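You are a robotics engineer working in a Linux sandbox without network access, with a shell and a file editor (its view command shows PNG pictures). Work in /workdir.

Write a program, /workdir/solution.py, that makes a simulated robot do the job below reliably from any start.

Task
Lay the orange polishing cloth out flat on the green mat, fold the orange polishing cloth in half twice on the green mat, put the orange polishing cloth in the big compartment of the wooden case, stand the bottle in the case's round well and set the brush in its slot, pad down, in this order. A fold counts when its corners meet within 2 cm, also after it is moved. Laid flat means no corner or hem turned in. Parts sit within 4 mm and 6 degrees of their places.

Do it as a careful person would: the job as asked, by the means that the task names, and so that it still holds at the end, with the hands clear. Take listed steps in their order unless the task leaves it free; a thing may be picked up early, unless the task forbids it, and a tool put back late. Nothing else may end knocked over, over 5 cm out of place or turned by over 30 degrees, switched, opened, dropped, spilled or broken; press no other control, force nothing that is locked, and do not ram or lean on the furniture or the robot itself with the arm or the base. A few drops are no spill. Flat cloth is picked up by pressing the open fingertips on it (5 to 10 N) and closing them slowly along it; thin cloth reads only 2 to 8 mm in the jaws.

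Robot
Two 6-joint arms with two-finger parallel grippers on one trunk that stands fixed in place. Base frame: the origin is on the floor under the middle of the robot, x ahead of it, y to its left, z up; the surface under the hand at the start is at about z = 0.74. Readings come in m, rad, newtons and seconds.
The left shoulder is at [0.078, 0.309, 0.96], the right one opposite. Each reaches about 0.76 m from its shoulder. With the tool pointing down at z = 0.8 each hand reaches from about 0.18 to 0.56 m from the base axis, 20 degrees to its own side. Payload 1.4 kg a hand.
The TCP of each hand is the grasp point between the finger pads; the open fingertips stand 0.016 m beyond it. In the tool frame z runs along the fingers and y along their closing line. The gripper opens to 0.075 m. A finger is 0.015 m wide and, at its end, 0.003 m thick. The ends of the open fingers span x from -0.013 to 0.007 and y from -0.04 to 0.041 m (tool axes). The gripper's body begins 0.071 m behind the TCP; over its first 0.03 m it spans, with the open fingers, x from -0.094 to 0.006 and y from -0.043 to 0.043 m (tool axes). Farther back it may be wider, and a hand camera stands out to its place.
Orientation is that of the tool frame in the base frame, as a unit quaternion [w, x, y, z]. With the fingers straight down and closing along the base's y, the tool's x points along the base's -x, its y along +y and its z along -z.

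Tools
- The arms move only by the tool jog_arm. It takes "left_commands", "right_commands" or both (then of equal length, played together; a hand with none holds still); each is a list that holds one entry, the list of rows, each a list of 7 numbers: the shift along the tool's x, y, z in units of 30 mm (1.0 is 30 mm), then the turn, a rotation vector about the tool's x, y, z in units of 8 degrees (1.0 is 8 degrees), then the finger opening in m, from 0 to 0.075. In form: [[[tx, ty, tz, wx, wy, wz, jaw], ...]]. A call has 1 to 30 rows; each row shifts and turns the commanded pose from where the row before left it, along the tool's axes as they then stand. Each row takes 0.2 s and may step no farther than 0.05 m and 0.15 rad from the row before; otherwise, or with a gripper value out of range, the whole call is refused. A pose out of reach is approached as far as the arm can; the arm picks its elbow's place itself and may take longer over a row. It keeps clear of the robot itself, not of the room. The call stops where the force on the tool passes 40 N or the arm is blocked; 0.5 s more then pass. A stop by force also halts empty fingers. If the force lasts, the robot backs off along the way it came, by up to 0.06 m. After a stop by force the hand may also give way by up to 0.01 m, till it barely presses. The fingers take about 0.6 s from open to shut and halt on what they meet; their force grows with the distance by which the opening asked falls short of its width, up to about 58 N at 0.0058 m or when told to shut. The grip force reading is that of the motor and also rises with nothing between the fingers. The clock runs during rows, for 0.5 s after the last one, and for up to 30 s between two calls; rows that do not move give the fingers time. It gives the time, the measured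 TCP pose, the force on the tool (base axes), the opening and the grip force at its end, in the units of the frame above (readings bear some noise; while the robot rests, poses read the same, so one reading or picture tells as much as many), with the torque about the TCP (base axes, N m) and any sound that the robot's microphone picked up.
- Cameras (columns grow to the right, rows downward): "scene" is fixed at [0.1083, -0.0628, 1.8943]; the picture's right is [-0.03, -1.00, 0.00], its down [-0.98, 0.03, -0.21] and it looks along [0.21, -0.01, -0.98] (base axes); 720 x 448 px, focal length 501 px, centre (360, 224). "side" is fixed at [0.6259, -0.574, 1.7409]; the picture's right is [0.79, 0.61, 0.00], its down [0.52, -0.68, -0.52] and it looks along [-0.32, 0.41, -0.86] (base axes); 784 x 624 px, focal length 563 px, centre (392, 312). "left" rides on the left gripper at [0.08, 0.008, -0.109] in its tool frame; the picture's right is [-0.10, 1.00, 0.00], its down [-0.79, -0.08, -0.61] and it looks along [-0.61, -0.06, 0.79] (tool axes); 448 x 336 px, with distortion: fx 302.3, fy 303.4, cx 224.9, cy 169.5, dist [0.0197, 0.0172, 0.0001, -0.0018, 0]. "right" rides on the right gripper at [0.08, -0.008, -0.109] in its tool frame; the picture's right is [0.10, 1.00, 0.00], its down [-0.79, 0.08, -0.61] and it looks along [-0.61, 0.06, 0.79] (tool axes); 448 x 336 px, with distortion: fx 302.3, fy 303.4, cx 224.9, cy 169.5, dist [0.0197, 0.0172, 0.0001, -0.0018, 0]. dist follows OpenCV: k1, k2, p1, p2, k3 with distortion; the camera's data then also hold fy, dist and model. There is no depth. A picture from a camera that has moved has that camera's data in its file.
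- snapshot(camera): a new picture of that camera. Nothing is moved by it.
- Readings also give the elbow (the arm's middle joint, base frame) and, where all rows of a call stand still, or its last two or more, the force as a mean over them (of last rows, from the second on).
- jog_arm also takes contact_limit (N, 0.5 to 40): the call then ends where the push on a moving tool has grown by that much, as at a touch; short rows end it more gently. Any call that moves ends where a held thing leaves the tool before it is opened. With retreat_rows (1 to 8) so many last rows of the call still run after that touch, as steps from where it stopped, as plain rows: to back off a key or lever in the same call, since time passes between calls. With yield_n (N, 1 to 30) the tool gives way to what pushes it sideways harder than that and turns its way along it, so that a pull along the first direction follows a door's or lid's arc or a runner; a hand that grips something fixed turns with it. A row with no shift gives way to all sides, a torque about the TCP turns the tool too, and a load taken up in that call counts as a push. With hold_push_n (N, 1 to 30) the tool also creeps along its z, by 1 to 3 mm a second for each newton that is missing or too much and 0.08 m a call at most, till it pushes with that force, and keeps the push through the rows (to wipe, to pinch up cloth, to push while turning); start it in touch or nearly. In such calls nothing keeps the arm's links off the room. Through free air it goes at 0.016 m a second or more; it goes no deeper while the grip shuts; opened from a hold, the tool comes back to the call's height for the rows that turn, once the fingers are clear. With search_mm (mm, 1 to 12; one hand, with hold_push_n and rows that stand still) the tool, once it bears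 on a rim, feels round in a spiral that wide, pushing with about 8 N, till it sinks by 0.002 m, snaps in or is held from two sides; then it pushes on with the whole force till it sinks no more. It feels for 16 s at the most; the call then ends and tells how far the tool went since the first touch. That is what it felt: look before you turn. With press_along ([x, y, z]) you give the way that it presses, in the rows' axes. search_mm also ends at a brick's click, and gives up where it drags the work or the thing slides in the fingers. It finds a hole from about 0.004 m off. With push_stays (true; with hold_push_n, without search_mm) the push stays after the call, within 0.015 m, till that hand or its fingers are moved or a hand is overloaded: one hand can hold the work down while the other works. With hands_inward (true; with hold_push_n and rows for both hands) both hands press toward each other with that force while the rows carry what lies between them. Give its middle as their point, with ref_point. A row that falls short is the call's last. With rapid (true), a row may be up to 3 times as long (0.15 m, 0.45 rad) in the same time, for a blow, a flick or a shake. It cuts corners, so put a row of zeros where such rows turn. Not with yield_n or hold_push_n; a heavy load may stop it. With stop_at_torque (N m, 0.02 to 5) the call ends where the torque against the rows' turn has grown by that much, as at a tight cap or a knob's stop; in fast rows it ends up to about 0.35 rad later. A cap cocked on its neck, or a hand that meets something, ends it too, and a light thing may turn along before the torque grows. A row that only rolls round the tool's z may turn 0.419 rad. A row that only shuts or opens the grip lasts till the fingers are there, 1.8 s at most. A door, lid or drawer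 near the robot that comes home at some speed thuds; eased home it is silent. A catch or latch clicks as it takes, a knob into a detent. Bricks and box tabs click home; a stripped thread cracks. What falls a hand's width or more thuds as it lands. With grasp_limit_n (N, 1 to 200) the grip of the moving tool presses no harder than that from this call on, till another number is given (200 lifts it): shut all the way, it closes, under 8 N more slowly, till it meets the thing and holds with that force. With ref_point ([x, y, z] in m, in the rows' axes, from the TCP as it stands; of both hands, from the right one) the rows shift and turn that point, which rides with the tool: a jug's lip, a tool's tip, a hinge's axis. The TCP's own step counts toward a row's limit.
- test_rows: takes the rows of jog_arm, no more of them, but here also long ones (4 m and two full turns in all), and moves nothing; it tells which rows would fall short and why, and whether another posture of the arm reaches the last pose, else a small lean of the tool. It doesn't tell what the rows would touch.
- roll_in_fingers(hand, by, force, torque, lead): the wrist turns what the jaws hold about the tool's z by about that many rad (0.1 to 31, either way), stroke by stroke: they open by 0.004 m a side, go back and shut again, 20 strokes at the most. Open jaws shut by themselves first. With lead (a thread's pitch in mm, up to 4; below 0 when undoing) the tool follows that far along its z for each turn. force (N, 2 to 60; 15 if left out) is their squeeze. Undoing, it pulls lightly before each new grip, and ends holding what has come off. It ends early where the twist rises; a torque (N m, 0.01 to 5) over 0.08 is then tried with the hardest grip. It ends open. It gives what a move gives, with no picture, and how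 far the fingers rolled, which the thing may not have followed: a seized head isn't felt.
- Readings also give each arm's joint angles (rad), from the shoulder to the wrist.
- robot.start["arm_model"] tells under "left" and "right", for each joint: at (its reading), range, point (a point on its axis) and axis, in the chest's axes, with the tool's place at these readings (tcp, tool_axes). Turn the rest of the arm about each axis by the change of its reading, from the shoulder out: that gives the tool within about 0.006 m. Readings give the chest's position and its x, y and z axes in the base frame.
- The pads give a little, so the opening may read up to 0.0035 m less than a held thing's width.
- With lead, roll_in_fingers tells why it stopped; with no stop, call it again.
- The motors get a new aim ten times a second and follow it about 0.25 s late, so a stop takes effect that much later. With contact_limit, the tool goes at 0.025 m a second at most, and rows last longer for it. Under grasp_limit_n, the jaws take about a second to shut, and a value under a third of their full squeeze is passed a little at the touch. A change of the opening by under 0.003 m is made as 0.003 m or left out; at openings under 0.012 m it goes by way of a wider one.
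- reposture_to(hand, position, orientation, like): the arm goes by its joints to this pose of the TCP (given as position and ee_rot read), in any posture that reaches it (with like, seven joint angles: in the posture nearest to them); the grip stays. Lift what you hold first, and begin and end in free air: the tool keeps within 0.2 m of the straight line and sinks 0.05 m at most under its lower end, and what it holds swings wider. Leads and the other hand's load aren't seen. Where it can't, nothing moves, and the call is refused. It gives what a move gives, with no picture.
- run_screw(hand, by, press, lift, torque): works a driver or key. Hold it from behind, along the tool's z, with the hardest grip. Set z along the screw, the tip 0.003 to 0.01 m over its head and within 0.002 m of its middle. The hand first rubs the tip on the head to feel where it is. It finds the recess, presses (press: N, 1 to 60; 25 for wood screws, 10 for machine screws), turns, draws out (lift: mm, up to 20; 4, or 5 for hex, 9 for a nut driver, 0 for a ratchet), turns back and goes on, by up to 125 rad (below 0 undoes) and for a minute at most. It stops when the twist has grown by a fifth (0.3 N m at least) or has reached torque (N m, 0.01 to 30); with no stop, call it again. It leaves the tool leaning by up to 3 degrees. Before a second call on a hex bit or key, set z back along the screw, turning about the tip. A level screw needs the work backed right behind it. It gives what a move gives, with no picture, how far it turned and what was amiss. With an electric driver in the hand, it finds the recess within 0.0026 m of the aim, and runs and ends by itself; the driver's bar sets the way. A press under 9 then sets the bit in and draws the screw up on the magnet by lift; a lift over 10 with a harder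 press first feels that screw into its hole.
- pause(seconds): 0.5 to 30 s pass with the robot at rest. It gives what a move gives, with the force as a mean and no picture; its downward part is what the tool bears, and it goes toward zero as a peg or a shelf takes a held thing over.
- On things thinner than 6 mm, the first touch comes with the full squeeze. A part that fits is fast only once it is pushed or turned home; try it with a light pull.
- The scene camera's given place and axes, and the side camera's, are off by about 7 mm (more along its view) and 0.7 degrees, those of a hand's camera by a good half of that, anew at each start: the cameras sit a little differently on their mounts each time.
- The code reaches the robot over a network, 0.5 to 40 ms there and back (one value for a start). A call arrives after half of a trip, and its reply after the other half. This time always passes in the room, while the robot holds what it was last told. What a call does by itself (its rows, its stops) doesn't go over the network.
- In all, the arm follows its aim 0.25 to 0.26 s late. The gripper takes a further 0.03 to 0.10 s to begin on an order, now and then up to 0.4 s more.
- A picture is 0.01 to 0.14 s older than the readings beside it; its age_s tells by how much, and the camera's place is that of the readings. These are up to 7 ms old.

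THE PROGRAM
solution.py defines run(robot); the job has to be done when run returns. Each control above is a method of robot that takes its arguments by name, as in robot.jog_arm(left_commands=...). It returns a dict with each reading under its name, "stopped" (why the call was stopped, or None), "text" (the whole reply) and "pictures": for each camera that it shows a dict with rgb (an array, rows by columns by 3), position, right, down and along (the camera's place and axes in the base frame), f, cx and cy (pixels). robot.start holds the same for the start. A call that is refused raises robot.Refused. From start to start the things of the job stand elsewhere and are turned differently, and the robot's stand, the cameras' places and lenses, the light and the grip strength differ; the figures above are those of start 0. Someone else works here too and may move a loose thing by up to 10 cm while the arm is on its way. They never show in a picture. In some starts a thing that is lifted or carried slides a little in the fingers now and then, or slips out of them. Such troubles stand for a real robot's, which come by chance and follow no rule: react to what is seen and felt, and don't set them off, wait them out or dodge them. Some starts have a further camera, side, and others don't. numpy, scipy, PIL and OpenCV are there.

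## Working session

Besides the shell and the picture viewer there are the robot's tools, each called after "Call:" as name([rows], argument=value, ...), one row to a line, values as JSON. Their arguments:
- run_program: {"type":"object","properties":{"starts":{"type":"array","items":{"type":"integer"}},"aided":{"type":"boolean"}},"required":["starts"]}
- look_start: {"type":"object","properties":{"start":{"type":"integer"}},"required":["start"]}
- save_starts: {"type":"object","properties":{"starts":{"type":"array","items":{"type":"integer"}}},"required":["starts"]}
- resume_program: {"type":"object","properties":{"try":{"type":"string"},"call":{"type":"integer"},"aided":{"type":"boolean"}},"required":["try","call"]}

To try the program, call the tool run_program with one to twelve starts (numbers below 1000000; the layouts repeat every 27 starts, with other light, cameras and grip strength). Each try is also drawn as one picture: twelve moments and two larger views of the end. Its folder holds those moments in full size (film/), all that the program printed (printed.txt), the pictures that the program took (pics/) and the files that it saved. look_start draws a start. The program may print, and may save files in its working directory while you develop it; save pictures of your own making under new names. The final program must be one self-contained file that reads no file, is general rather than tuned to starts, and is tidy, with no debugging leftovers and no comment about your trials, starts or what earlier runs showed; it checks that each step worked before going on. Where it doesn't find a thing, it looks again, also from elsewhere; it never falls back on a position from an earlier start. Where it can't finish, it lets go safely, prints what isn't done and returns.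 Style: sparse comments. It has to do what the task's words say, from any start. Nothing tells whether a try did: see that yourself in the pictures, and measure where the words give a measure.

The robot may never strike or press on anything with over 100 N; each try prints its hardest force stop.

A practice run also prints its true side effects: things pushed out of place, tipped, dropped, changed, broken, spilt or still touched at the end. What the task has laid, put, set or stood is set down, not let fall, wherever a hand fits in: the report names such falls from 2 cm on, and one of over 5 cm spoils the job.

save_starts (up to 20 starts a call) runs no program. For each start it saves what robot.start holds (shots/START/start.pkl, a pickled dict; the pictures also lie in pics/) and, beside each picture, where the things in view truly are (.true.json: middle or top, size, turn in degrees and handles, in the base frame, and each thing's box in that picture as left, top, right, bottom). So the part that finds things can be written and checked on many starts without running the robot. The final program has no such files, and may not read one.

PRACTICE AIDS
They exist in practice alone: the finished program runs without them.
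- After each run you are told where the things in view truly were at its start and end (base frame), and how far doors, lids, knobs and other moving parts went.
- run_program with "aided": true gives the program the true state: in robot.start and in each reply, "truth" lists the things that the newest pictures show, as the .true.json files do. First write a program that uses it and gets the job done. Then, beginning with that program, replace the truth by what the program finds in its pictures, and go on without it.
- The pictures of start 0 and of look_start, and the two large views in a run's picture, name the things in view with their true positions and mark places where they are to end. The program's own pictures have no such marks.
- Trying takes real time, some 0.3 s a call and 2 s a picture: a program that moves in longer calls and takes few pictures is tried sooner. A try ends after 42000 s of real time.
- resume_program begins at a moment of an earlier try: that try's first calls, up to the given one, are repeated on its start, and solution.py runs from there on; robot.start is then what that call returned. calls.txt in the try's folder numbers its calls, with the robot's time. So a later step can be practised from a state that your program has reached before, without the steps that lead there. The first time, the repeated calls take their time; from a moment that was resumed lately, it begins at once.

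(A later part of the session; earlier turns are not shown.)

```bash
cd /workdir && cat src/b_hands.py src/c_see.py
```

```text
# ---------------------------------------------------------------- fingertips on the table

POINT = np.array([0.005, 0, TIP])
HULL = np.array([[0.115, 0.03, -0.085], [0.115, -0.03, -0.085], [-0.094, 0.043, -0.071],
                 [-0.094, -0.043, -0.071], [0.006, 0.043, -0.071], [0.006, -0.043, -0.071]])
BALLS = np.array([[-0.01, 0, -0.035, 0.028], [-0.045, 0, -0.1, 0.055], [-0.045, 0, -0.165, 0.067],
                  [-0.05, 0, -0.23, 0.065], [0.085, 0, -0.11, 0.035]])
ROLL = 1.8
GAP = 0.046
LIGHT = 0.3


def tipped(xy, height, R):
    """The pose that puts the fingertips at this place."""
    return at(xy, height) - R @ POINT, R


def tip(arm):
    p, R = arm.pose
    return p + R @ POINT - at([0, 0])


def facing(R):
    """The yaw of an orientation, whatever its lean."""
    axis = np.cross(R[:, 2], -UP)
    upright = rot(unit(axis) * np.arctan2(norm(axis), -R[2, 2])) @ R
    return heading(-upright[:, 0])


def clear(rig, pose):
    """Whether the gripper's body and camera keep off the table, the things on it and the trunk."""
    p, R = pose
    hull = p + HULL @ R.T - at([0, 0])
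    floor = np.zeros(len(hull))
    for centre, half, top in rig.obstacles:
        floor = np.where((np.abs(hull[:, :2] - centre) < half + 0.02).all(1), np.maximum(floor, top), floor)
    wrist, lens = p + R @ WRIST, p + R @ BALLS[4, :3]
    return ((hull[:, 2] - floor).min() > 0.008 and (wrist[0] > 0.22 or wrist[2] > 1.03)
            and (lens[0] > 0.2 or lens[2] > 0.93 or abs(lens[1]) > 0.38))


def apart(poses):
    """The gap between the two hands."""
    sets = []
    for arm, (p, R) in poses.items():
        pivots = arm.chain(arm.joints((p, R))[0])[1]
        sets.append((np.vstack([p + BALLS[:, :3] @ R.T, pivots[3], (pivots[2] + pivots[3]) / 2]),
                     np.r_[BALLS[:, 3], 0.053, 0.045]))
    (a, ra), (b, rb) = sets
    return (np.linalg.norm(a[:, None] - b, axis=2) - ra[:, None] - rb).min()


def rollable(arm, xy, yaw):
    return arm.bearing(xy) + np.clip(wrap(yaw - arm.bearing(xy)), -ROLL, ROLL)


def reach(rig, arm, xy, height, yaw, least=0.0, skew=0.0):
    """Fingertips at this place, leaning by `least` or as much more as is needed; `skew` keeps the wrist to its side."""
    out = arm.bearing(xy) - arm.sign * skew
    axis = np.array([np.sin(out), -np.cos(out), 0])
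    upright, best = tool(rollable(arm, xy, yaw)), None
    for tilt in np.r_[np.arange(least, 1.45, 0.04), np.arange(least - 0.04, -0.6, -0.04)]:
        pose = tipped(xy, height, rot(tilt * axis) @ upright)
        margin = arm.margin(pose) if clear(rig, pose) else -9
        if margin > 0.12:
            return pose
        if best is None or margin > best[0]:
            best = margin, pose
    return best[1]


def carry(rig, paths, speed=0.2, least=0.3, skew=0.0, **options):
    """Takes fingertips through waypoints (x, y, height, yaw); `least` and `skew` hold for both hands, or come in pairs."""
    least, skew = (dict(zip(rig.arms, np.broadcast_to(value, 2))) for value in (least, skew))
    last = {arm: np.r_[arm.aim[0] + arm.aim[1] @ POINT - at([0, 0]), facing(arm.aim[1])] for arm in paths}
    tilt = {arm: np.arccos(min(1, -arm.aim[1][2, 2])) for arm in paths}
    goals = {arm: [] for arm in paths}
    for i in range(max(len(path) for path in paths.values())):
        ends = {arm: np.array(path[min(i, len(path) - 1)], float) for arm, path in paths.items()}
        for arm in paths:
            for w in (last[arm], ends[arm]):
                w[3] = rollable(arm, w, w[3])
        count = max(max(norm(ends[a][:3] - last[a][:3]) / (0.2 * speed), abs(ends[a][3] - last[a][3]) / 0.11)
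                    for a in paths)
        count = max(1, int(np.ceil(count)))
        for arm, k in product(paths, range(count)):
            w = last[arm] + (ends[arm] - last[arm]) * (k + 1) / count
            tilt[arm] += np.clip(least[arm] - tilt[arm], -0.07, 0.07)
            goals[arm].append(reach(rig, arm, w[:2], w[2], w[3], tilt[arm], skew[arm]))
        last = ends
    return rig.move(goals, speed=0.21, **options)


def pinch_tool(rig, arm, xy, ridge, slack=0.7, least=0.0, beside=None, flips=(0, np.pi)):
    """An orientation that sets both fingertips down, about `ridge` running between them, or None."""
    out, other = arm.bearing(xy), rig.other(arm)
    options = product(flips, np.linspace(-slack, slack, 2 * int(slack / 0.1) + 1), np.arange(least, 0.66, 0.05))
    options = sorted(options, key=lambda o: 2 * abs(o[1]) + 1.2 * o[2] + 0.3 * abs(wrap(ridge + o[0] + o[1] - out)))
    for margin, (flip, turn, tilt) in product((0.1, 0.04), options):
        yaw = ridge + flip + turn
        if abs(wrap(yaw - out)) < ROLL + 0.15 * (len(flips) == 1):
            R = tool(yaw, tilt * np.sign(np.cos(yaw - out)))
            low = tipped(xy, 0, R)
            if (arm.margin(low) > margin and arm.margin(tipped(xy, 0.03, R)) > margin - 0.02 and clear(rig, low)
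                    and apart({arm: low, other: beside or other.aim}) > 0.015):
                return R
    return None


def hover(rig, places, gap, height=0.07):
    """Holds each hand over its place so that its camera has the place in sight."""
    poses = {}
    for arm, (xy, R) in places.items():
        sight = R @ unit([-0.36, 0, 1])
        p = at(xy) - R @ arm.lens
        poses[arm] = p + sight * (TABLE + height - (p + R @ POINT)[2]) / sight[2], R
        if arm.margin(poses[arm]) < 0.02 or not clear(rig, poses[arm]):
            poses[arm] = reach(rig, arm, xy, height, facing(R), np.arccos(min(1, -R[2, 2])))
    return rig.swing(poses, jaw=gap)


def pinch(rig, places, gap=GAP, push=6.0, floor=0.0, ease=0.0):
    """Each arm presses its open fingertips on the cloth at its (xy, orientation) and shuts them.
    At the opening `ease` they stop pressing: the ridge then stands, and stays in their middle."""
    def bear(steps):
        rig.send({arm: [(arm.pressing(tipped(xy, floor, R), force), jaw) for force, jaw in steps]
                  for arm, (xy, R) in places.items()})

    down = {arm: [tipped(xy, floor + h, R) for h in (0.03, 0.008)] for arm, (xy, R) in places.items()}
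    if not rig.move(down, speed=0.12, jaw=gap):
        return False
    bear([(force, gap) for force in np.linspace(0, push, 4)])
    if ease:
        bear([(push, jaw) for jaw in np.linspace(gap, ease, int((gap - ease) / 0.005) + 1)[1:]] + [(LIGHT, ease)] * 3)
        bear([(LIGHT, jaw) for jaw in np.linspace(ease, 0, 5)[1:]])
    else:
        rig.grip(list(places), 0, 4)
    rig.move({arm: tipped(xy, floor + 0.015, R) for arm, (xy, R) in places.items()}, speed=0.1)
    return all([clasps(arm) for arm in places])


def clasps(arm):
    """Whether there is cloth in the shut jaws; if so, each move from now on watches that it stays."""
    arm.holding = 0.0007 if arm.width > 0.0007 else 0.0
    return bool(arm.holding)


def unclasp(rig, arms, gap):
    for arm in arms:
        arm.holding = 0.0
    rig.grip(arms, gap, 2)


def back_off(rig, arms):
    """Draws each hand back along its fingers and up."""
    poses = {arm: arm.aim for arm in arms if tip(arm)[2] < 0.13}
    if poses:
        rig.swing({arm: (p - 0.04 * R[:, 2] + UP * max(0.01, 0.06 - tip(arm)[2]), R) for arm, (p, R) in poses.items()})


def let_go(rig, arms, gap=0.025):
    unclasp(rig, arms, gap)
    back_off(rig, arms)


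def iron(rig, places, gap=GAP + 0.004, shift=(0, 0), push=2.5):
    """Undoes a pinch: the fingertips bear lightly on the cloth and spread it as they open."""
    rig.move({arm: tipped(xy, 0.006, R) for arm, (xy, R) in places.items()}, speed=0.1)
    for arm in places:
        arm.holding = 0.0
    rig.send({arm: [(arm.pressing(tipped(xy + t * np.array(shift), 0, R), push), t * gap)
                    for t in (0, 0, 0.25, 0.5, 0.75, 1, 1)] for arm, (xy, R) in places.items()})
    rig.move({arm: [tipped(xy + shift, h, R) for h in (0.01, 0.04)] for arm, (xy, R) in places.items()}, speed=0.12)


def stroke(rig, strokes):
    """Each arm sets its shut fingertips on the cloth and drags it along its (from, to, force)."""
    tools = {}
    for arm, (start, end, _) in strokes.items():
        far = max(start, end, key=lambda xy: norm(xy - arm.base))
        yaw = arm.bearing(far) - 1.5 * arm.sign * (norm(far - arm.base) > 0.57)
        tools[arm] = reach(rig, arm, far, 0.01, yaw, 0.3)[1]
    rig.swing({arm: reach(rig, arm, strokes[arm][0], 0.06, facing(R), np.arccos(-R[2, 2]))
               for arm, R in tools.items()}, jaw=0)
    rig.move({arm: [tipped(strokes[arm][0], h, R) for h in (0.03, 0.006)] for arm, R in tools.items()}, speed=0.12)
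    count = 1 + int(max(norm(end - start) for start, end, _ in strokes.values()) / 0.01)
    shares = np.r_[0, 0, np.arange(1, count + 1) / count, 1]
    rig.send({arm: [(arm.pressing(tipped(start + (end - start) * t, 0, tools[arm]), push), 0) for t in shares]
              for arm, (start, end, push) in strokes.items()})
    rig.move({arm: [tipped(strokes[arm][1], h, R) for h in (0.01, 0.03)] for arm, R in tools.items()}, speed=0.12)
    rig.park()


# ---------------------------------------------------------------- seeing the cloth

SIDE = 0.25


def grow(mask, size):
    return cv2.dilate(mask.astype(np.uint8), np.ones((size, size), np.uint8)) > 0


def cloth_pixels(view, dimmest=-1.2):
    """Masks of the cloth and of the bare table or mat; everything else hides the table."""
    red, yellow, light = np.moveaxis(chroma(view.rgb) - view.wood, -1, 0)
    cloth = (red > 0.09 + 0.3 * np.maximum(yellow, 0)) & (light > dimmest)
    mat = red < -0.42
    border = grow(cloth, 5) & grow(mat, 5)
    cloth |= border & (red > -0.1) & (yellow > -0.25) & ~grow(~cloth & ~border & (np.abs(red) < 0.1), 3)
    bare = (mat | border | (np.abs(red - 0.3 * yellow) < 0.1) & (yellow > -0.17) & (light > -1.1)) & ~cloth
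    return cloth & (view.hidden == 0), bare & (view.hidden == 0)


class Corner:
    """A bend of the outline, with straight lines fitted to both its sides."""

    def __init__(self, shape, index):
        ring, step = shape.ring, shape.spacing
        self.index = index
        self.sides, self.lengths, lines, rough, known = [], [], [], [], []
        for sense in (1, -1):
            run = (index + sense * np.arange(int(0.27 / step))) % len(ring)
            near = slice(int(0.007 / step), int(0.034 / step))
            mean, along = fit_line(ring[run[near]])
            lines.append((mean, along))
            rough.append(np.std(cross(along, ring[run[near]] - mean)))
            known.append(shape.sure[run[:near.stop]].mean())
            length = 0.034
            while length < 0.26 and shape.sure[run[int(length / step)]]:
                points = ring[run[near.start:int((length + 0.008) / step)]]
                mean, along = fit_line(points)
                if np.abs(cross(along, points - mean)).max() > 0.002 + 0.015 * length:
                    break
                length += 0.008
            self.sides.append(lines[-1][1])
            self.lengths.append(length)
        (p, u), (q, v) = lines
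        self.angle = np.arccos(np.clip(u @ v, -1, 1))
        self.xy = p + u * cross(q - p, v) / cross(u, v) if abs(cross(u, v)) > 0.3 else ring[index]
        self.inward = unit(u + v)
        self.blunt = np.linalg.norm(ring - self.xy, axis=1).min()
        self.rough, self.known = max(rough), min(known)
        self.cost = ((self.angle - np.pi / 2) / 0.17) ** 2 + (self.blunt / (0.001 + shape.grain)) ** 2
        self.cost += (self.rough / 0.0007) ** 2 + 10 * (1 - self.known) + sum(0.03 / n for n in self.lengths)


def cross(a, b):
    return a[..., 0] * b[..., 1] - a[..., 1] * b[..., 0]


def fit_line(points):
    mean = points.mean(0)
    along = np.linalg.svd(points - mean, full_matrices=False)[2][0]
    return mean, along * np.sign(along @ (points[-1] - points[0]) + 1e-12)


class Shape:
    """The cloth's outline on the table, as these views show it."""

    def __init__(self, views, grid, hidden=(), height=0.001, dimmest=-1.2):
        self.grid, points = grid, grid.points(height)
        seen, free = [], []
        for view in views:
            cloth, bare = cloth_pixels(view, dimmest)
            seen.append(view.sample(cv2.GaussianBlur(cloth.astype(np.float32), (0, 0), 0.6), points))
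            free.append(view.sample(cv2.GaussianBlur(bare.astype(np.float32), (0, 0), 0.6), points))
        self.grain = min(norm(v.pos - points[len(points) // 2, len(points) // 2]) / v.K[0, 0] for v in views)
        self.bare = np.max(free, 0) > 0.5
        mask = (np.max(seen, 0) > 0.5) & ~self.bare
        for centre, half, _ in hidden:
            mask &= (np.abs(grid.xy - centre) > half).any(-1)
        self.mask = ndi.binary_fill_holes(largest(ndi.binary_opening(mask, iterations=1)))
        self.area = self.mask.sum() * grid.step ** 2
        self.corners = []
        if self.area < 0.001:
            return
        self.centre = grid.xy[self.mask].mean(0)
        ring = cv2.findContours(self.mask.astype(np.uint8), cv2.RETR_EXTERNAL, cv2.CHAIN_APPROX_NONE)[0][0][:, 0, ::-1]
        ring = ndi.gaussian_filter1d(grid.origin + ring * grid.step, 1.0, axis=0, mode="wrap")
        run = np.r_[0, np.cumsum(np.linalg.norm(np.roll(ring, -1, 0) - ring, axis=1))]
        self.spacing = 0.001
        even = np.arange(0, run[-1], self.spacing)
        ring = np.stack([np.interp(even, run, np.r_[c, c[0]]) for c in ring.T], 1)
        self.ring = ring = ring if cross(ring, np.roll(ring, -1, 0)).sum() > 0 else ring[::-1]
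        along = unit(np.roll(ring, -8, 0) - np.roll(ring, 8, 0))
        self.inward = np.c_[-along[:, 1], along[:, 0]]
        self.sure = grid.value(self.bare, ring - self.inward * (0.002 + 1.5 * self.grain)) > 0.5
        ahead, behind = unit(np.roll(ring, -18, 0) - ring), unit(ring - np.roll(ring, 18, 0))
        bend = np.arctan2(cross(behind, ahead), (behind * ahead).sum(1))
        peaks = np.nonzero((bend > 0.6) & (bend == ndi.maximum_filter1d(bend, 25, mode="wrap")))[0]
        self.corners = sorted((Corner(self, i) for i in peaks), key=lambda c: c.cost)

    def box(self):
        """The four outermost points, by their signs along x and y, and how far the outline strays from their sides."""
        yaw = wrap(np.radians(cv2.minAreaRect(self.ring.astype(np.float32))[2]), np.pi / 2)
        keys = (1, 1), (-1, 1), (-1, -1), (1, -1)
        points = np.array([self.ring[np.argmax(self.ring @ way(yaw + heading(key)))] for key in keys])
        outside = cross(self.ring[:, None] - points, unit(np.roll(points, -1, 0) - points)).max(1)
        return dict(zip(keys, points)), np.abs(outside).max()

    def misfit(self, size):
        """The pose of the rectangle of this size that fits best, and the outline's greatest distance from it."""
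        centre, half = self.centre, np.array(size) / 2
        yaw = wrap(np.radians(cv2.minAreaRect(self.ring.astype(np.float32))[2]), np.pi / 2)
        for _ in range(4):
            axes = rot([0, 0, yaw])[:2, :2]
            local = (self.ring - centre) @ axes
            over = np.abs(local) - half
            out = axes.T[np.argmax(over, 1)] * np.sign(local[np.arange(len(local)), np.argmax(over, 1)])[:, None]
            step = np.linalg.lstsq(np.c_[out, cross(self.ring - centre, out)], over.max(1), rcond=None)[0]
            centre, yaw = centre + step[:2], yaw + step[2]
        blunt = [np.linalg.norm(local - half * key, axis=1).min() - self.grain for key in product((-1, 1), repeat=2)]
        return centre, yaw, max(np.abs(over.max(1)).max(), *blunt)

    def fits(self, size, within):
        return self.area > 0.7 * size[0] * size[1] and self.misfit(size)[2] < within
```

```bash
cd /workdir && cat src/d_spread.py src/h_run.py src/dev.py
```

```text
# ---------------------------------------------------------------- spreading the cloth

HEM = 0.008
ONE_LAYER = 0.0025


def survey(rig):
    views = rig.overview()
    shape = Shape(views, Grid(rig.mat.point(0, -0.1), 0.48, 0.0015), rig.obstacles)
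    keep(rig, 'survey', views)  # DEV
    return shape


def search(rig):
    """Looks for the cloth with the fixed cameras, then with each hand; None if the left hand has fetched it."""
    spots = ((rig.right, (0, -0.3)), (rig.right, (-0.15, -0.1)), (rig.right, (0.15, -0.4)), (rig.left, (-0.15, 0.1)),
             (rig.left, (0.15, 0.2)), (rig.left, (0, 0.5)))
    shape = survey(rig)
    if shape.area < 0.003 and fetch(rig):
        return None
    for arm, spot in spots:
        if shape.area > 0.001:
            return shape
        xy = rig.mat.point(*spot)
        shape = Shape([inspect(rig, arm, at(xy), 0.25)], Grid(xy, 0.3, 0.0015), rig.obstacles)
        rig.park()
    raise Failed("the cloth is not to be seen")


def lane(rig):
    """Where across the mat both arms work best."""
    return np.clip(-rig.mat.centre[1], -0.035, 0.035)


def inside(xy, inward, closing, gap):
    """The spot nearest to a corner at which both open fingertips stand on the cloth."""
    sides = [way(heading(inward) + turn) for turn in (-np.pi / 4, np.pi / 4)]
    return xy + sum(u * (HEM + 0.003 * abs(cross(u, closing)) + gap / 2 * abs(u @ closing)) for u in sides)


def closer(rig, arm, xy, inward, within=0.015):
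    """The corner near `xy` as the hand's camera shows it, or None if there is no cloth there."""
    view = rig.look(arm)
    close = Shape([view], Grid(xy, 0.09, 0.0007), rig.obstacles)
    keep(rig, 'close', [view], xy=xy, corner=True)  # DEV
    if close.area < 0.001 or np.linalg.norm(close.ring - xy, axis=1).min() > 0.04:
        return None
    for c in close.corners:
        if norm(c.xy - xy) < within and c.known > 0.5 and c.blunt < 0.01:
            return c.xy, c.inward
    return close.ring[np.argmin(np.linalg.norm(close.ring - xy, axis=1))], inward


def take(rig, corners, gap=GAP, slack=0.7, single=False):
    """Each arm pinches its corner (xy, inward, turn), the ridge being turned from the corner's middle line."""
    depth = dict.fromkeys(corners, 0.0)

    def places(arms):
        found = {}
        for arm in arms:
            xy, inward, turn = corners[arm]
            xy, ridge = xy + depth[arm] * inward, heading(inward) + turn
            R = pinch_tool(rig, arm, inside(xy, inward, way(ridge + np.pi / 2), gap), ridge, slack,
                           0.3 * (len(corners) - 1))
            if R is None:
                print('   no tool', arm.side, mm(xy - rig.mat.centre))  # DEV
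                return None
            found[arm] = inside(xy, inward, R[:2, 1], gap), R
            arm.body = wrap(heading(inward) - facing(R))
        return found

    corners = dict(corners)
    for attempt in range(3):
        arms = [arm for arm in corners if not arm.holding]
        plan = places(arms)
        if plan is None or not hover(rig, {arm: ((xy + corners[arm][0]) / 2, R) for arm, (xy, R) in plan.items()}, gap):
            return False
        for arm in arms:
            seen = closer(rig, arm, *corners[arm][:2])
            if seen is None:
                print('   not there')  # DEV
                return False
            corners[arm] = (*seen, corners[arm][2])
        plan = places(arms)
        if plan is None:
            return False
        pinch(rig, plan, gap)
        for arm in arms: d = np.linalg.norm(_data[-1]['own'][:, :2] - corners[arm][0], axis=1); print('   take', arm.side, mm(corners[arm][0] - rig.mat.centre), 'c%d miss %d' % (d.argmin(), 1000 * d.min()), 'body %.1f tilt %.2f gap %d' % (arm.body, np.arccos(-plan[arm][1][2, 2]), gap * 1000), 'w %d' % (arm.width * 1e4))  # DEV
        again = [arm for arm in arms if not arm.holding or single and attempt < 2 and arm.width > ONE_LAYER]
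        if not again:
            return True
        gap = min(gap + 0.01 * any(not arm.holding for arm in again), 0.06)
        for arm in again:
            depth[arm] += 0.02 * bool(arm.holding)
        let_go(rig, again, gap)
    return False


def release(rig, arms):
    let_go(rig, arms)
    rig.park(*arms)


def put_down(rig):
    """Lowers whatever cloth the hands hold to the mat before they let go."""
    arms = [arm for arm in rig.arms if arm.holding]
    if arms:
        middle = np.mean([tip(arm)[:2] for arm in arms], 0)
        shift = rig.mat.point(*np.clip(rig.mat.local(middle), (-0.08, -0.3), (0.1, 0.08))) - middle
        carry(rig, {arm: [[*(tip(arm)[:2] + shift), height, facing(arm.aim[1])] for height in (tip(arm)[2], 0.015)]
                    for arm in arms})
    release(rig, rig.arms)


def trail(rig, arm, length=0.33):
    """Lets the cloth hang from one hand and draws it out on the table, its tail towards the other arm."""
    mat, s = rig.mat, arm.sign
    start = mat.point(-0.10, -0.12 * s + (s < 0) * 0.04)
    start[1] = np.clip(start[1], -0.16, 0.06)
    along = unit([np.interp(mat.centre[0], (0.5, 0.575), (0.42, 0.42 if s > 0 else 0.1)), 0.9 * s])
    yaw = heading(-along) - arm.body
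    here = tip(arm)
    carry(rig, {arm: [[*(here[:2] + start) / 2, length - 0.05, yaw], [*start, length + 0.02, yaw]]}, rest=2)
    carry(rig, {arm: [[*(start + along * 0.13), length - 0.08, yaw],
                      [*(start + along * (length + 0.04)), 0.035 + 0.015 * s, yaw]]}, speed=0.15, least=0.45)


def sweep(rig, span, path, inward, **options):
    """Takes both hands abreast through waypoints (x on the mat, height)."""
    paths = {arm: [[*rig.mat.point(x, lane(rig) + arm.sign * span / 2), height, -arm.sign * inward - arm.body]
                   for x, height in path] for arm in rig.arms}
    for least, skew in np.linspace((0.4, 0), (0.8, 0.5), 6):
        if all(apart({arm: reach(rig, arm, w[:2], w[2], w[3], least, skew) for arm, w in zip(paths, stop)}) > 0.02
               for stop in zip(*paths.values())):
            break
    carry(rig, paths, least=least, skew=skew, **options)


def between(rig):
    return norm((tip(rig.left) - tip(rig.right))[:2])


def draw(rig, span, inward, start, end, height):
    """Lets the cloth hang between both hands and draws it down on the mat."""
    sweep(rig, min(between(rig), span), [(0.0, 0.22)], inward)
    sweep(rig, span, [(start, 0.225)], inward, rest=2)
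    say(rig, '  hang %.3f of %.3f' % (between(rig), span))  # DEV
    sweep(rig, span, [(start + 0.4 * (end - start), 0.165), (end, height)], inward, speed=0.15)


def lay_away(rig, inward):
    draw(rig, between(rig) + 0.012, inward, -0.16, 0.085, 0.015)


def lay_flat(rig, span):
    """Draws the cloth towards the robot; the hands touch down moving back, or the near hem would turn under."""
    draw(rig, span, np.pi / 4, min(0.18, 0.71 - rig.mat.centre[0]), -0.081, 0.027)
    sweep(rig, span, [(-0.076, 0.012), (-0.059, 0.006)], np.pi / 4, speed=0.08)
    places = {arm: (tip(arm)[:2], pinch_tool(rig, arm, tip(arm)[:2], facing(arm.aim[1]), 0.3, 0.3)) for arm in rig.arms}
    if all(R is not None for _, R in places.values()):
        iron(rig, places, shift=rig.mat.R[:2, :2] @ [-0.044, 0])


def first_hold(rig, shape, tried):
    for c, arm in product(shape.corners, (rig.right, rig.left)):
        fresh = all(norm(c.xy - xy) > 0.015 for xy in tried)
        if fresh and c.known > 0.5 and pinch_tool(rig, arm, c.xy + 0.03 * c.inward, heading(c.inward)) is not None:
            tried.append(c.xy)
            return take(rig, {arm: (c.xy, c.inward, 0)}, 0.042)
    tried.clear()
    return False


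def open_out(rig, holder):
    """From any hold to the farthest corner, from there to a neighbouring one; then lays the cloth down by these two.
    Returns whether its near edge is the one that was dragged, and so the clean one."""
    trail(rig, holder)
    free, shape, grip = rig.other(holder), survey(rig), tip(holder)[:2]
    must(shape.area > 0.001, "the cloth is hidden")
    far = np.linalg.norm(shape.ring - grip, axis=1)
    say(rig, 'trail %s far %.3f' % (holder.side, far.max()))  # DEV
    tails = [(c.xy, c.inward) for c in shape.corners if norm(c.xy - grip) > far.max() - 0.03]
    xy, inward = tails[0] if tails else (shape.ring[np.argmax(far)], shape.inward[np.argmax(far)])
    if not take(rig, {free: (xy, inward, 0)}, 0.04):
        return False
    lay_away(rig, np.pi / 2)
    release(rig, [holder])
    holder, free = free, holder
    shape, grip = survey(rig), tip(holder)[:2]
    say(rig, 'folded')  # DEV
    print('   corners', [(mm(c.xy - rig.mat.centre), mm(norm(c.xy - grip)), round(float(c.cost), 1), round(float(max(u @ unit(grip - c.xy) for u in c.sides)), 2), 'T' if np.linalg.norm(own(rig)[:, :2] - c.xy, axis=1).min() < 0.01 else '') for c in shape.corners[:3]])  # DEV
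    near = [c for c in shape.corners if 0.14 < norm(c.xy - grip) < 0.26 and c.xy[0] < grip[0] - 0.07]
    if not near:
        return False
    c = near[0]
    edge = max(c.sides, key=lambda u: u @ (grip - c.xy))
    clean = norm(c.xy - grip) > 0.185 and c.cost < 12 and edge @ unit(grip - c.xy) > 0.93
    if not take(rig, {free: (c.xy, c.inward, np.pi / 4 * np.sign(cross(c.inward, grip - c.xy)))}, single=True):
        return False
    clean = clean and max(arm.width for arm in rig.arms) < ONE_LAYER
    print('   clean', clean, mm(between(rig)))  # DEV
    if clean:
        lay_flat(rig, min(between(rig) + 0.025, 0.228))
    else:
        lay_away(rig, np.pi / 4)
    release(rig, rig.arms)
    return not clean


def stretch(rig, shape):
    """Drags the corners, two opposite ones at a time, to where those of the flat cloth belong."""
    centre = np.array([-0.008, lane(rig)])
    done, misfits = None, []
    for _ in range(4):
        misfits.append(shape.misfit((SIDE, SIDE))[2])
        corners, _ = shape.box()
        moves = {key: rig.mat.point(*(centre + np.array(key) * (SIDE / 2 + 0.002))) - xy for key, xy in corners.items()}
        say(rig, '  stretch misfit %d moves %d' % (1000 * misfits[-1], 1000 * max(map(norm, moves.values()))))  # DEV
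        if is_flat(rig, shape) or len(misfits) > 2 and misfits[-1] > 0.5 * misfits[-3]:
            break
        k = -done if done else max((1, -1), key=lambda k: max(moves[-k, 1] @ [-k, 1], moves[k, -1] @ [k, -1]))
        stroke(rig, {arm: (corners[key] - 0.014 * np.array(key), corners[key] - 0.014 * np.array(key) + moves[key], 3.0)
                     for arm, key in ((rig.left, (-k, 1)), (rig.right, (k, -1)))})
        shape, done = survey(rig), k
    return shape


def is_flat(rig, shape):
    centre, yaw, misfit = shape.misfit((SIDE, SIDE))
    return (misfit < 0.0065 and abs(yaw - rig.mat.yaw) < 0.12 and abs(rig.mat.local(centre)[1] - lane(rig)) < 0.02
            and (np.abs(rig.mat.local(shape.ring)) < MAT_HALF).all())


def relay(rig, shape, dragged):
    """Takes a half spread cloth by its near edge and lays it anew; turned over if that edge is in doubt."""
    corners, _ = shape.box()
    near, depth = corners[-1, 1] - corners[-1, -1], min(norm(corners[1, s] - corners[-1, s]) for s in (1, -1))
    clean = norm(near) > 0.22 and (dragged or depth > 0.24) and all(
        any(norm(c.xy - corners[-1, s]) < 0.012 and c.cost < 12 for c in shape.corners) for s in (1, -1))
    say(rig, 'relay clean %s' % clean)  # DEV
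    holds = {arm: (corners[-1, arm.sign], way(heading(near) - np.pi / 2 - arm.sign * np.pi / 4), -arm.sign * np.pi / 4)
             for arm in rig.arms}
    taken = take(rig, holds, slack=0.4)
    clean = clean and max(arm.width for arm in rig.arms) < ONE_LAYER
    if taken and clean:
        lay_flat(rig, min(between(rig) + 0.02, 0.238))
    elif taken:
        lay_away(rig, np.pi / 4)
    release(rig, rig.arms)
    return taken and not clean


def spread(rig):
    tried, relays, trails, dragged = [], 0, 0, False
    for _ in range(40):
        try:
            holder = next((arm for arm in rig.arms if arm.holding), None)
            if holder and trails < 3:
                release(rig, [rig.other(holder)])
                relays, trails = 0, trails + 1
                dragged = open_out(rig, holder)
                continue
            put_down(rig)
            trails, shape = 0, search(rig)
            if shape is None:
                continue
            say(rig, 'free area %.2f stray %d' % (shape.area / SIDE ** 2, 1000 * shape.box()[1]))  # DEV
            if shape.area > 0.8 * SIDE ** 2 and shape.box()[1] < 0.012 and not dragged:
                shape = stretch(rig, shape)
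            if is_flat(rig, shape):
                return shape
            if shape.area > 0.6 * SIDE ** 2 and relays < 4:
                relays, dragged = relays + 1, relay(rig, shape, dragged)
            else:
                first_hold(rig, shape, tried)
        except Setback as setback:
            print("Trying again:", setback)
            dragged = False
    raise Failed("the cloth would not lie flat")


# ---------------------------------------------------------------- the job

def job(rig):
    """Yields what is still to be done, before each step."""
    yield "the cloth, the bottle and the brush"
    rig.calibrate()
    locate_case(rig)
    say(rig, 'cal')  # DEV
    fold_and_pack(rig)
    yield "the bottle and the brush"
    stow(rig, Bottle)
    yield "the brush"
    stow(rig, Brush)
    yield "the bottle"
    if not is_stowed(rig, Bottle):
        stow(rig, Bottle)
    yield "the cloth"
    must(is_packed(rig), "it no longer lies folded in the case")


def run(robot):
    rig, left_over = Rig(robot), None
    try:
        for left_over in job(rig):
            pass
        print("The cloth, the bottle and the brush are in the case.")
    except (Failed, robot.Refused) as trouble:
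        print("Not put away: %s (%s)." % (left_over, trouble))
        put_down(rig)
    rig.park()


# ---- DEV
import pickle, base64, time as _time
np.set_printoptions(precision=3, suppress=True, linewidth=170)
import builtins
def print(*a, **k):
    with open('log.txt', 'a') as f: builtins.print(*a, file=f, **k)
LIMIT = 600
class Spy:
    def __init__(s, robot):
        s.r = robot; s.start = robot.start; s.Refused = robot.Refused; s.truth = {}; s.n = 0; s.t = 0
        s.note(robot.start)
    def note(s, r):
        for x in r.get('truth', []): s.truth[x['name']] = x
        s.t = r.get('time', s.t)
    def __getattr__(s, k):
        def f(**kw):
            if s.t > LIMIT: raise Failed('dev limit')
            r = getattr(s.r, k)(**kw); s.n += 1; s.note(r)
            if k == 'jog_arm':
                for l in r['text'].split('\n'):
                    if 'out of reach' in l: print('   !', s.n, l[:170])
                if r['stopped'] and 'contact_limit' not in kw: print('   ! stopped', s.n, r['stopped'])
            return r
        return f
def tru(rig, P):
    P = np.array(P, float); m = np.array(rig.robot.truth['green mat']['top'])
    P[..., :2] = (P[..., :2] - m[:2]) @ rig.mat.R[:2, :2].T + rig.mat.centre
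    return P
def own(rig): return tru(rig, rig.robot.truth['orange polishing cloth']['own_corners'])
def mm(v): return np.round(np.asarray(v) * 1000).astype(int).tolist()
_states = {}
def checkpoint(rig, **extra):
    _states[rig.robot.n] = dict(mat=(rig.mat.centre, rig.mat.yaw), fixed=rig.fixed, wood=rig.wood, obstacles=rig.obstacles, case=rig.case and (rig.case.p, rig.case.R), extra=extra, truth=dict(rig.robot.truth),
        arms=[(a.error, a.command, a.jaw, a.holding, a.body) for a in rig.arms])
    pickle.dump(_states, open('state.pkl', 'wb'))
def say(rig, what, look=False, **extra):
    if look: keep(rig, what, rig.overview()[::-1])
    checkpoint(rig, **extra)
    t = rig.robot.truth.get('orange polishing cloth')
    if t is None or what in ('over', 'stowed', 'cal'): print('[%d %.0fs] %s' % (rig.robot.n, rig.robot.t, what)); return
    print('[%d %.0fs] %s open %.2f top %d' % (rig.robot.n, rig.robot.t, what, t['lies_open'], 1000 * (t['top_z'] - TABLE)),
          str(mm(own(rig) - at(rig.mat.centre))).replace(' ', ''), 'w', mm([a.width * 10 for a in rig.arms]))
    if t['top_z'] < 0.7: raise Failed('fell')
def begin(robot):
    rig = Rig(Spy(robot))
    if RESUME:
        now = np.r_[rig.left.reading[0], rig.right.reading[0]]
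        def off(z):
            a, b = z[1]['truth'].get('orange polishing cloth'), rig.robot.truth.get('orange polishing cloth')
            return norm(np.r_[z[1]['arms'][0][1][0], z[1]['arms'][1][1][0]] - now) + (norm(np.array(a['own_corners']) - b['own_corners']) if b else 0)
        n, s = min(pickle.loads(base64.b64decode(RESUME)), key=off)
        if 'orange polishing cloth' not in rig.robot.truth:
            rig.robot.snapshot(camera='scene'); n, s = min(pickle.loads(base64.b64decode(RESUME)), key=off); n += 1
        rig.mat = Mat(*s['mat']); rig.fixed = s['fixed']; rig.robot.n = n
        rig.robot.truth = {**s['truth'], **rig.robot.truth}
        for a, z in zip(rig.arms, s['arms']): a.error, a.command, a.jaw, a.holding, a.body = z
        rig.wood, rig.obstacles = s['wood'], s['obstacles']
        rig.extra = s['extra']
        if s.get('case'): rig.case = Case(*s['case'])
    else:
        rig.calibrate(); say(rig, 'cal')
    return rig
real_run = run
def spreadof(rig):
    c = own(rig); return '%d/%d' % (mm(np.linalg.norm(c[:, None, :2] - c[:, :2], axis=2).max()), mm(np.linalg.norm(c[:, None] - c, axis=2).max()))
def run(robot):
    try: main(robot)
    except Exception:
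        import traceback; print('EXC', traceback.format_exc().strip().split('\n')[-1], [(f.name, f.lineno) for f in traceback.extract_tb(__import__('sys').exc_info()[2])][1:-2])
_data = []; _moved = []
def keep(rig, label, views, **extra):
    t = rig.robot.truth.get('orange polishing cloth')
    _data.append(dict(label=label, n=rig.robot.n, views=[dict(v.__dict__) for v in views], mat=(rig.mat.centre, rig.mat.yaw), own=own(rig) if t else None,
                      truth=dict(rig.robot.truth), tips=[tip(a) if a.holding else None for a in rig.arms], **extra))
    pickle.dump(_data[-1], open('d%03d.pkl' % len(_data), 'wb'))
def tell(rig, what, thing, view=None):
    name = {'Bottle': 'cleaner bottle', 'Brush': 'record brush', 'Case': 'wooden case'}[type(thing).__name__]
    t = rig.robot.truth.get(name)
    if view is not None: keep(rig, what, [view], thing=(type(thing).__name__, thing.p, thing.R))
    if t is None: print('  [%d] %s %s' % (rig.robot.n, what, name), mm(thing.p), 's%.2f' % thing.score); return
    c = thing.p + thing.R[:, 2] * {'Bottle': 0.049, 'Brush': 0.015, 'Case': 0.018}[type(thing).__name__]
    T = tru(rig, t['centre'])
    cs = rig.robot.truth.get('wooden case')
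    print('  [%d] %-9s %-6s err %s s%.2f tilt %.1f/%s yaw %.1f/%s' % (rig.robot.n, what, name.split()[-1], np.round((c - T) * 1000, 1), thing.score, np.degrees(np.arccos(min(1, thing.R[2, 2]))), t['tilt'],
          np.degrees(heading(thing.R[:, 0]) - rig.mat.yaw), t['yaw'] + 90), 'in case', mm(np.array(t['centre']) - [*cs['centre'][:2], TABLE]) if cs else '')
def shot(rig, arm, label): keep(rig, label, [rig.look(arm)])
def all3(rig, label, third='side'):
    for cam in (rig.left, rig.right, third if third in rig.fixed else 'scene'): shot(rig, cam, label)
def closeups(rig, what):
    rig.park(); views = rig.overview()[::-1]
    c = at(tru(rig, rig.robot.truth['orange polishing cloth']['centre']))
    keep(rig, what, views + [inspect(rig, rig.left, c, 0.17)])
    rig.park(); say(rig, what)
```

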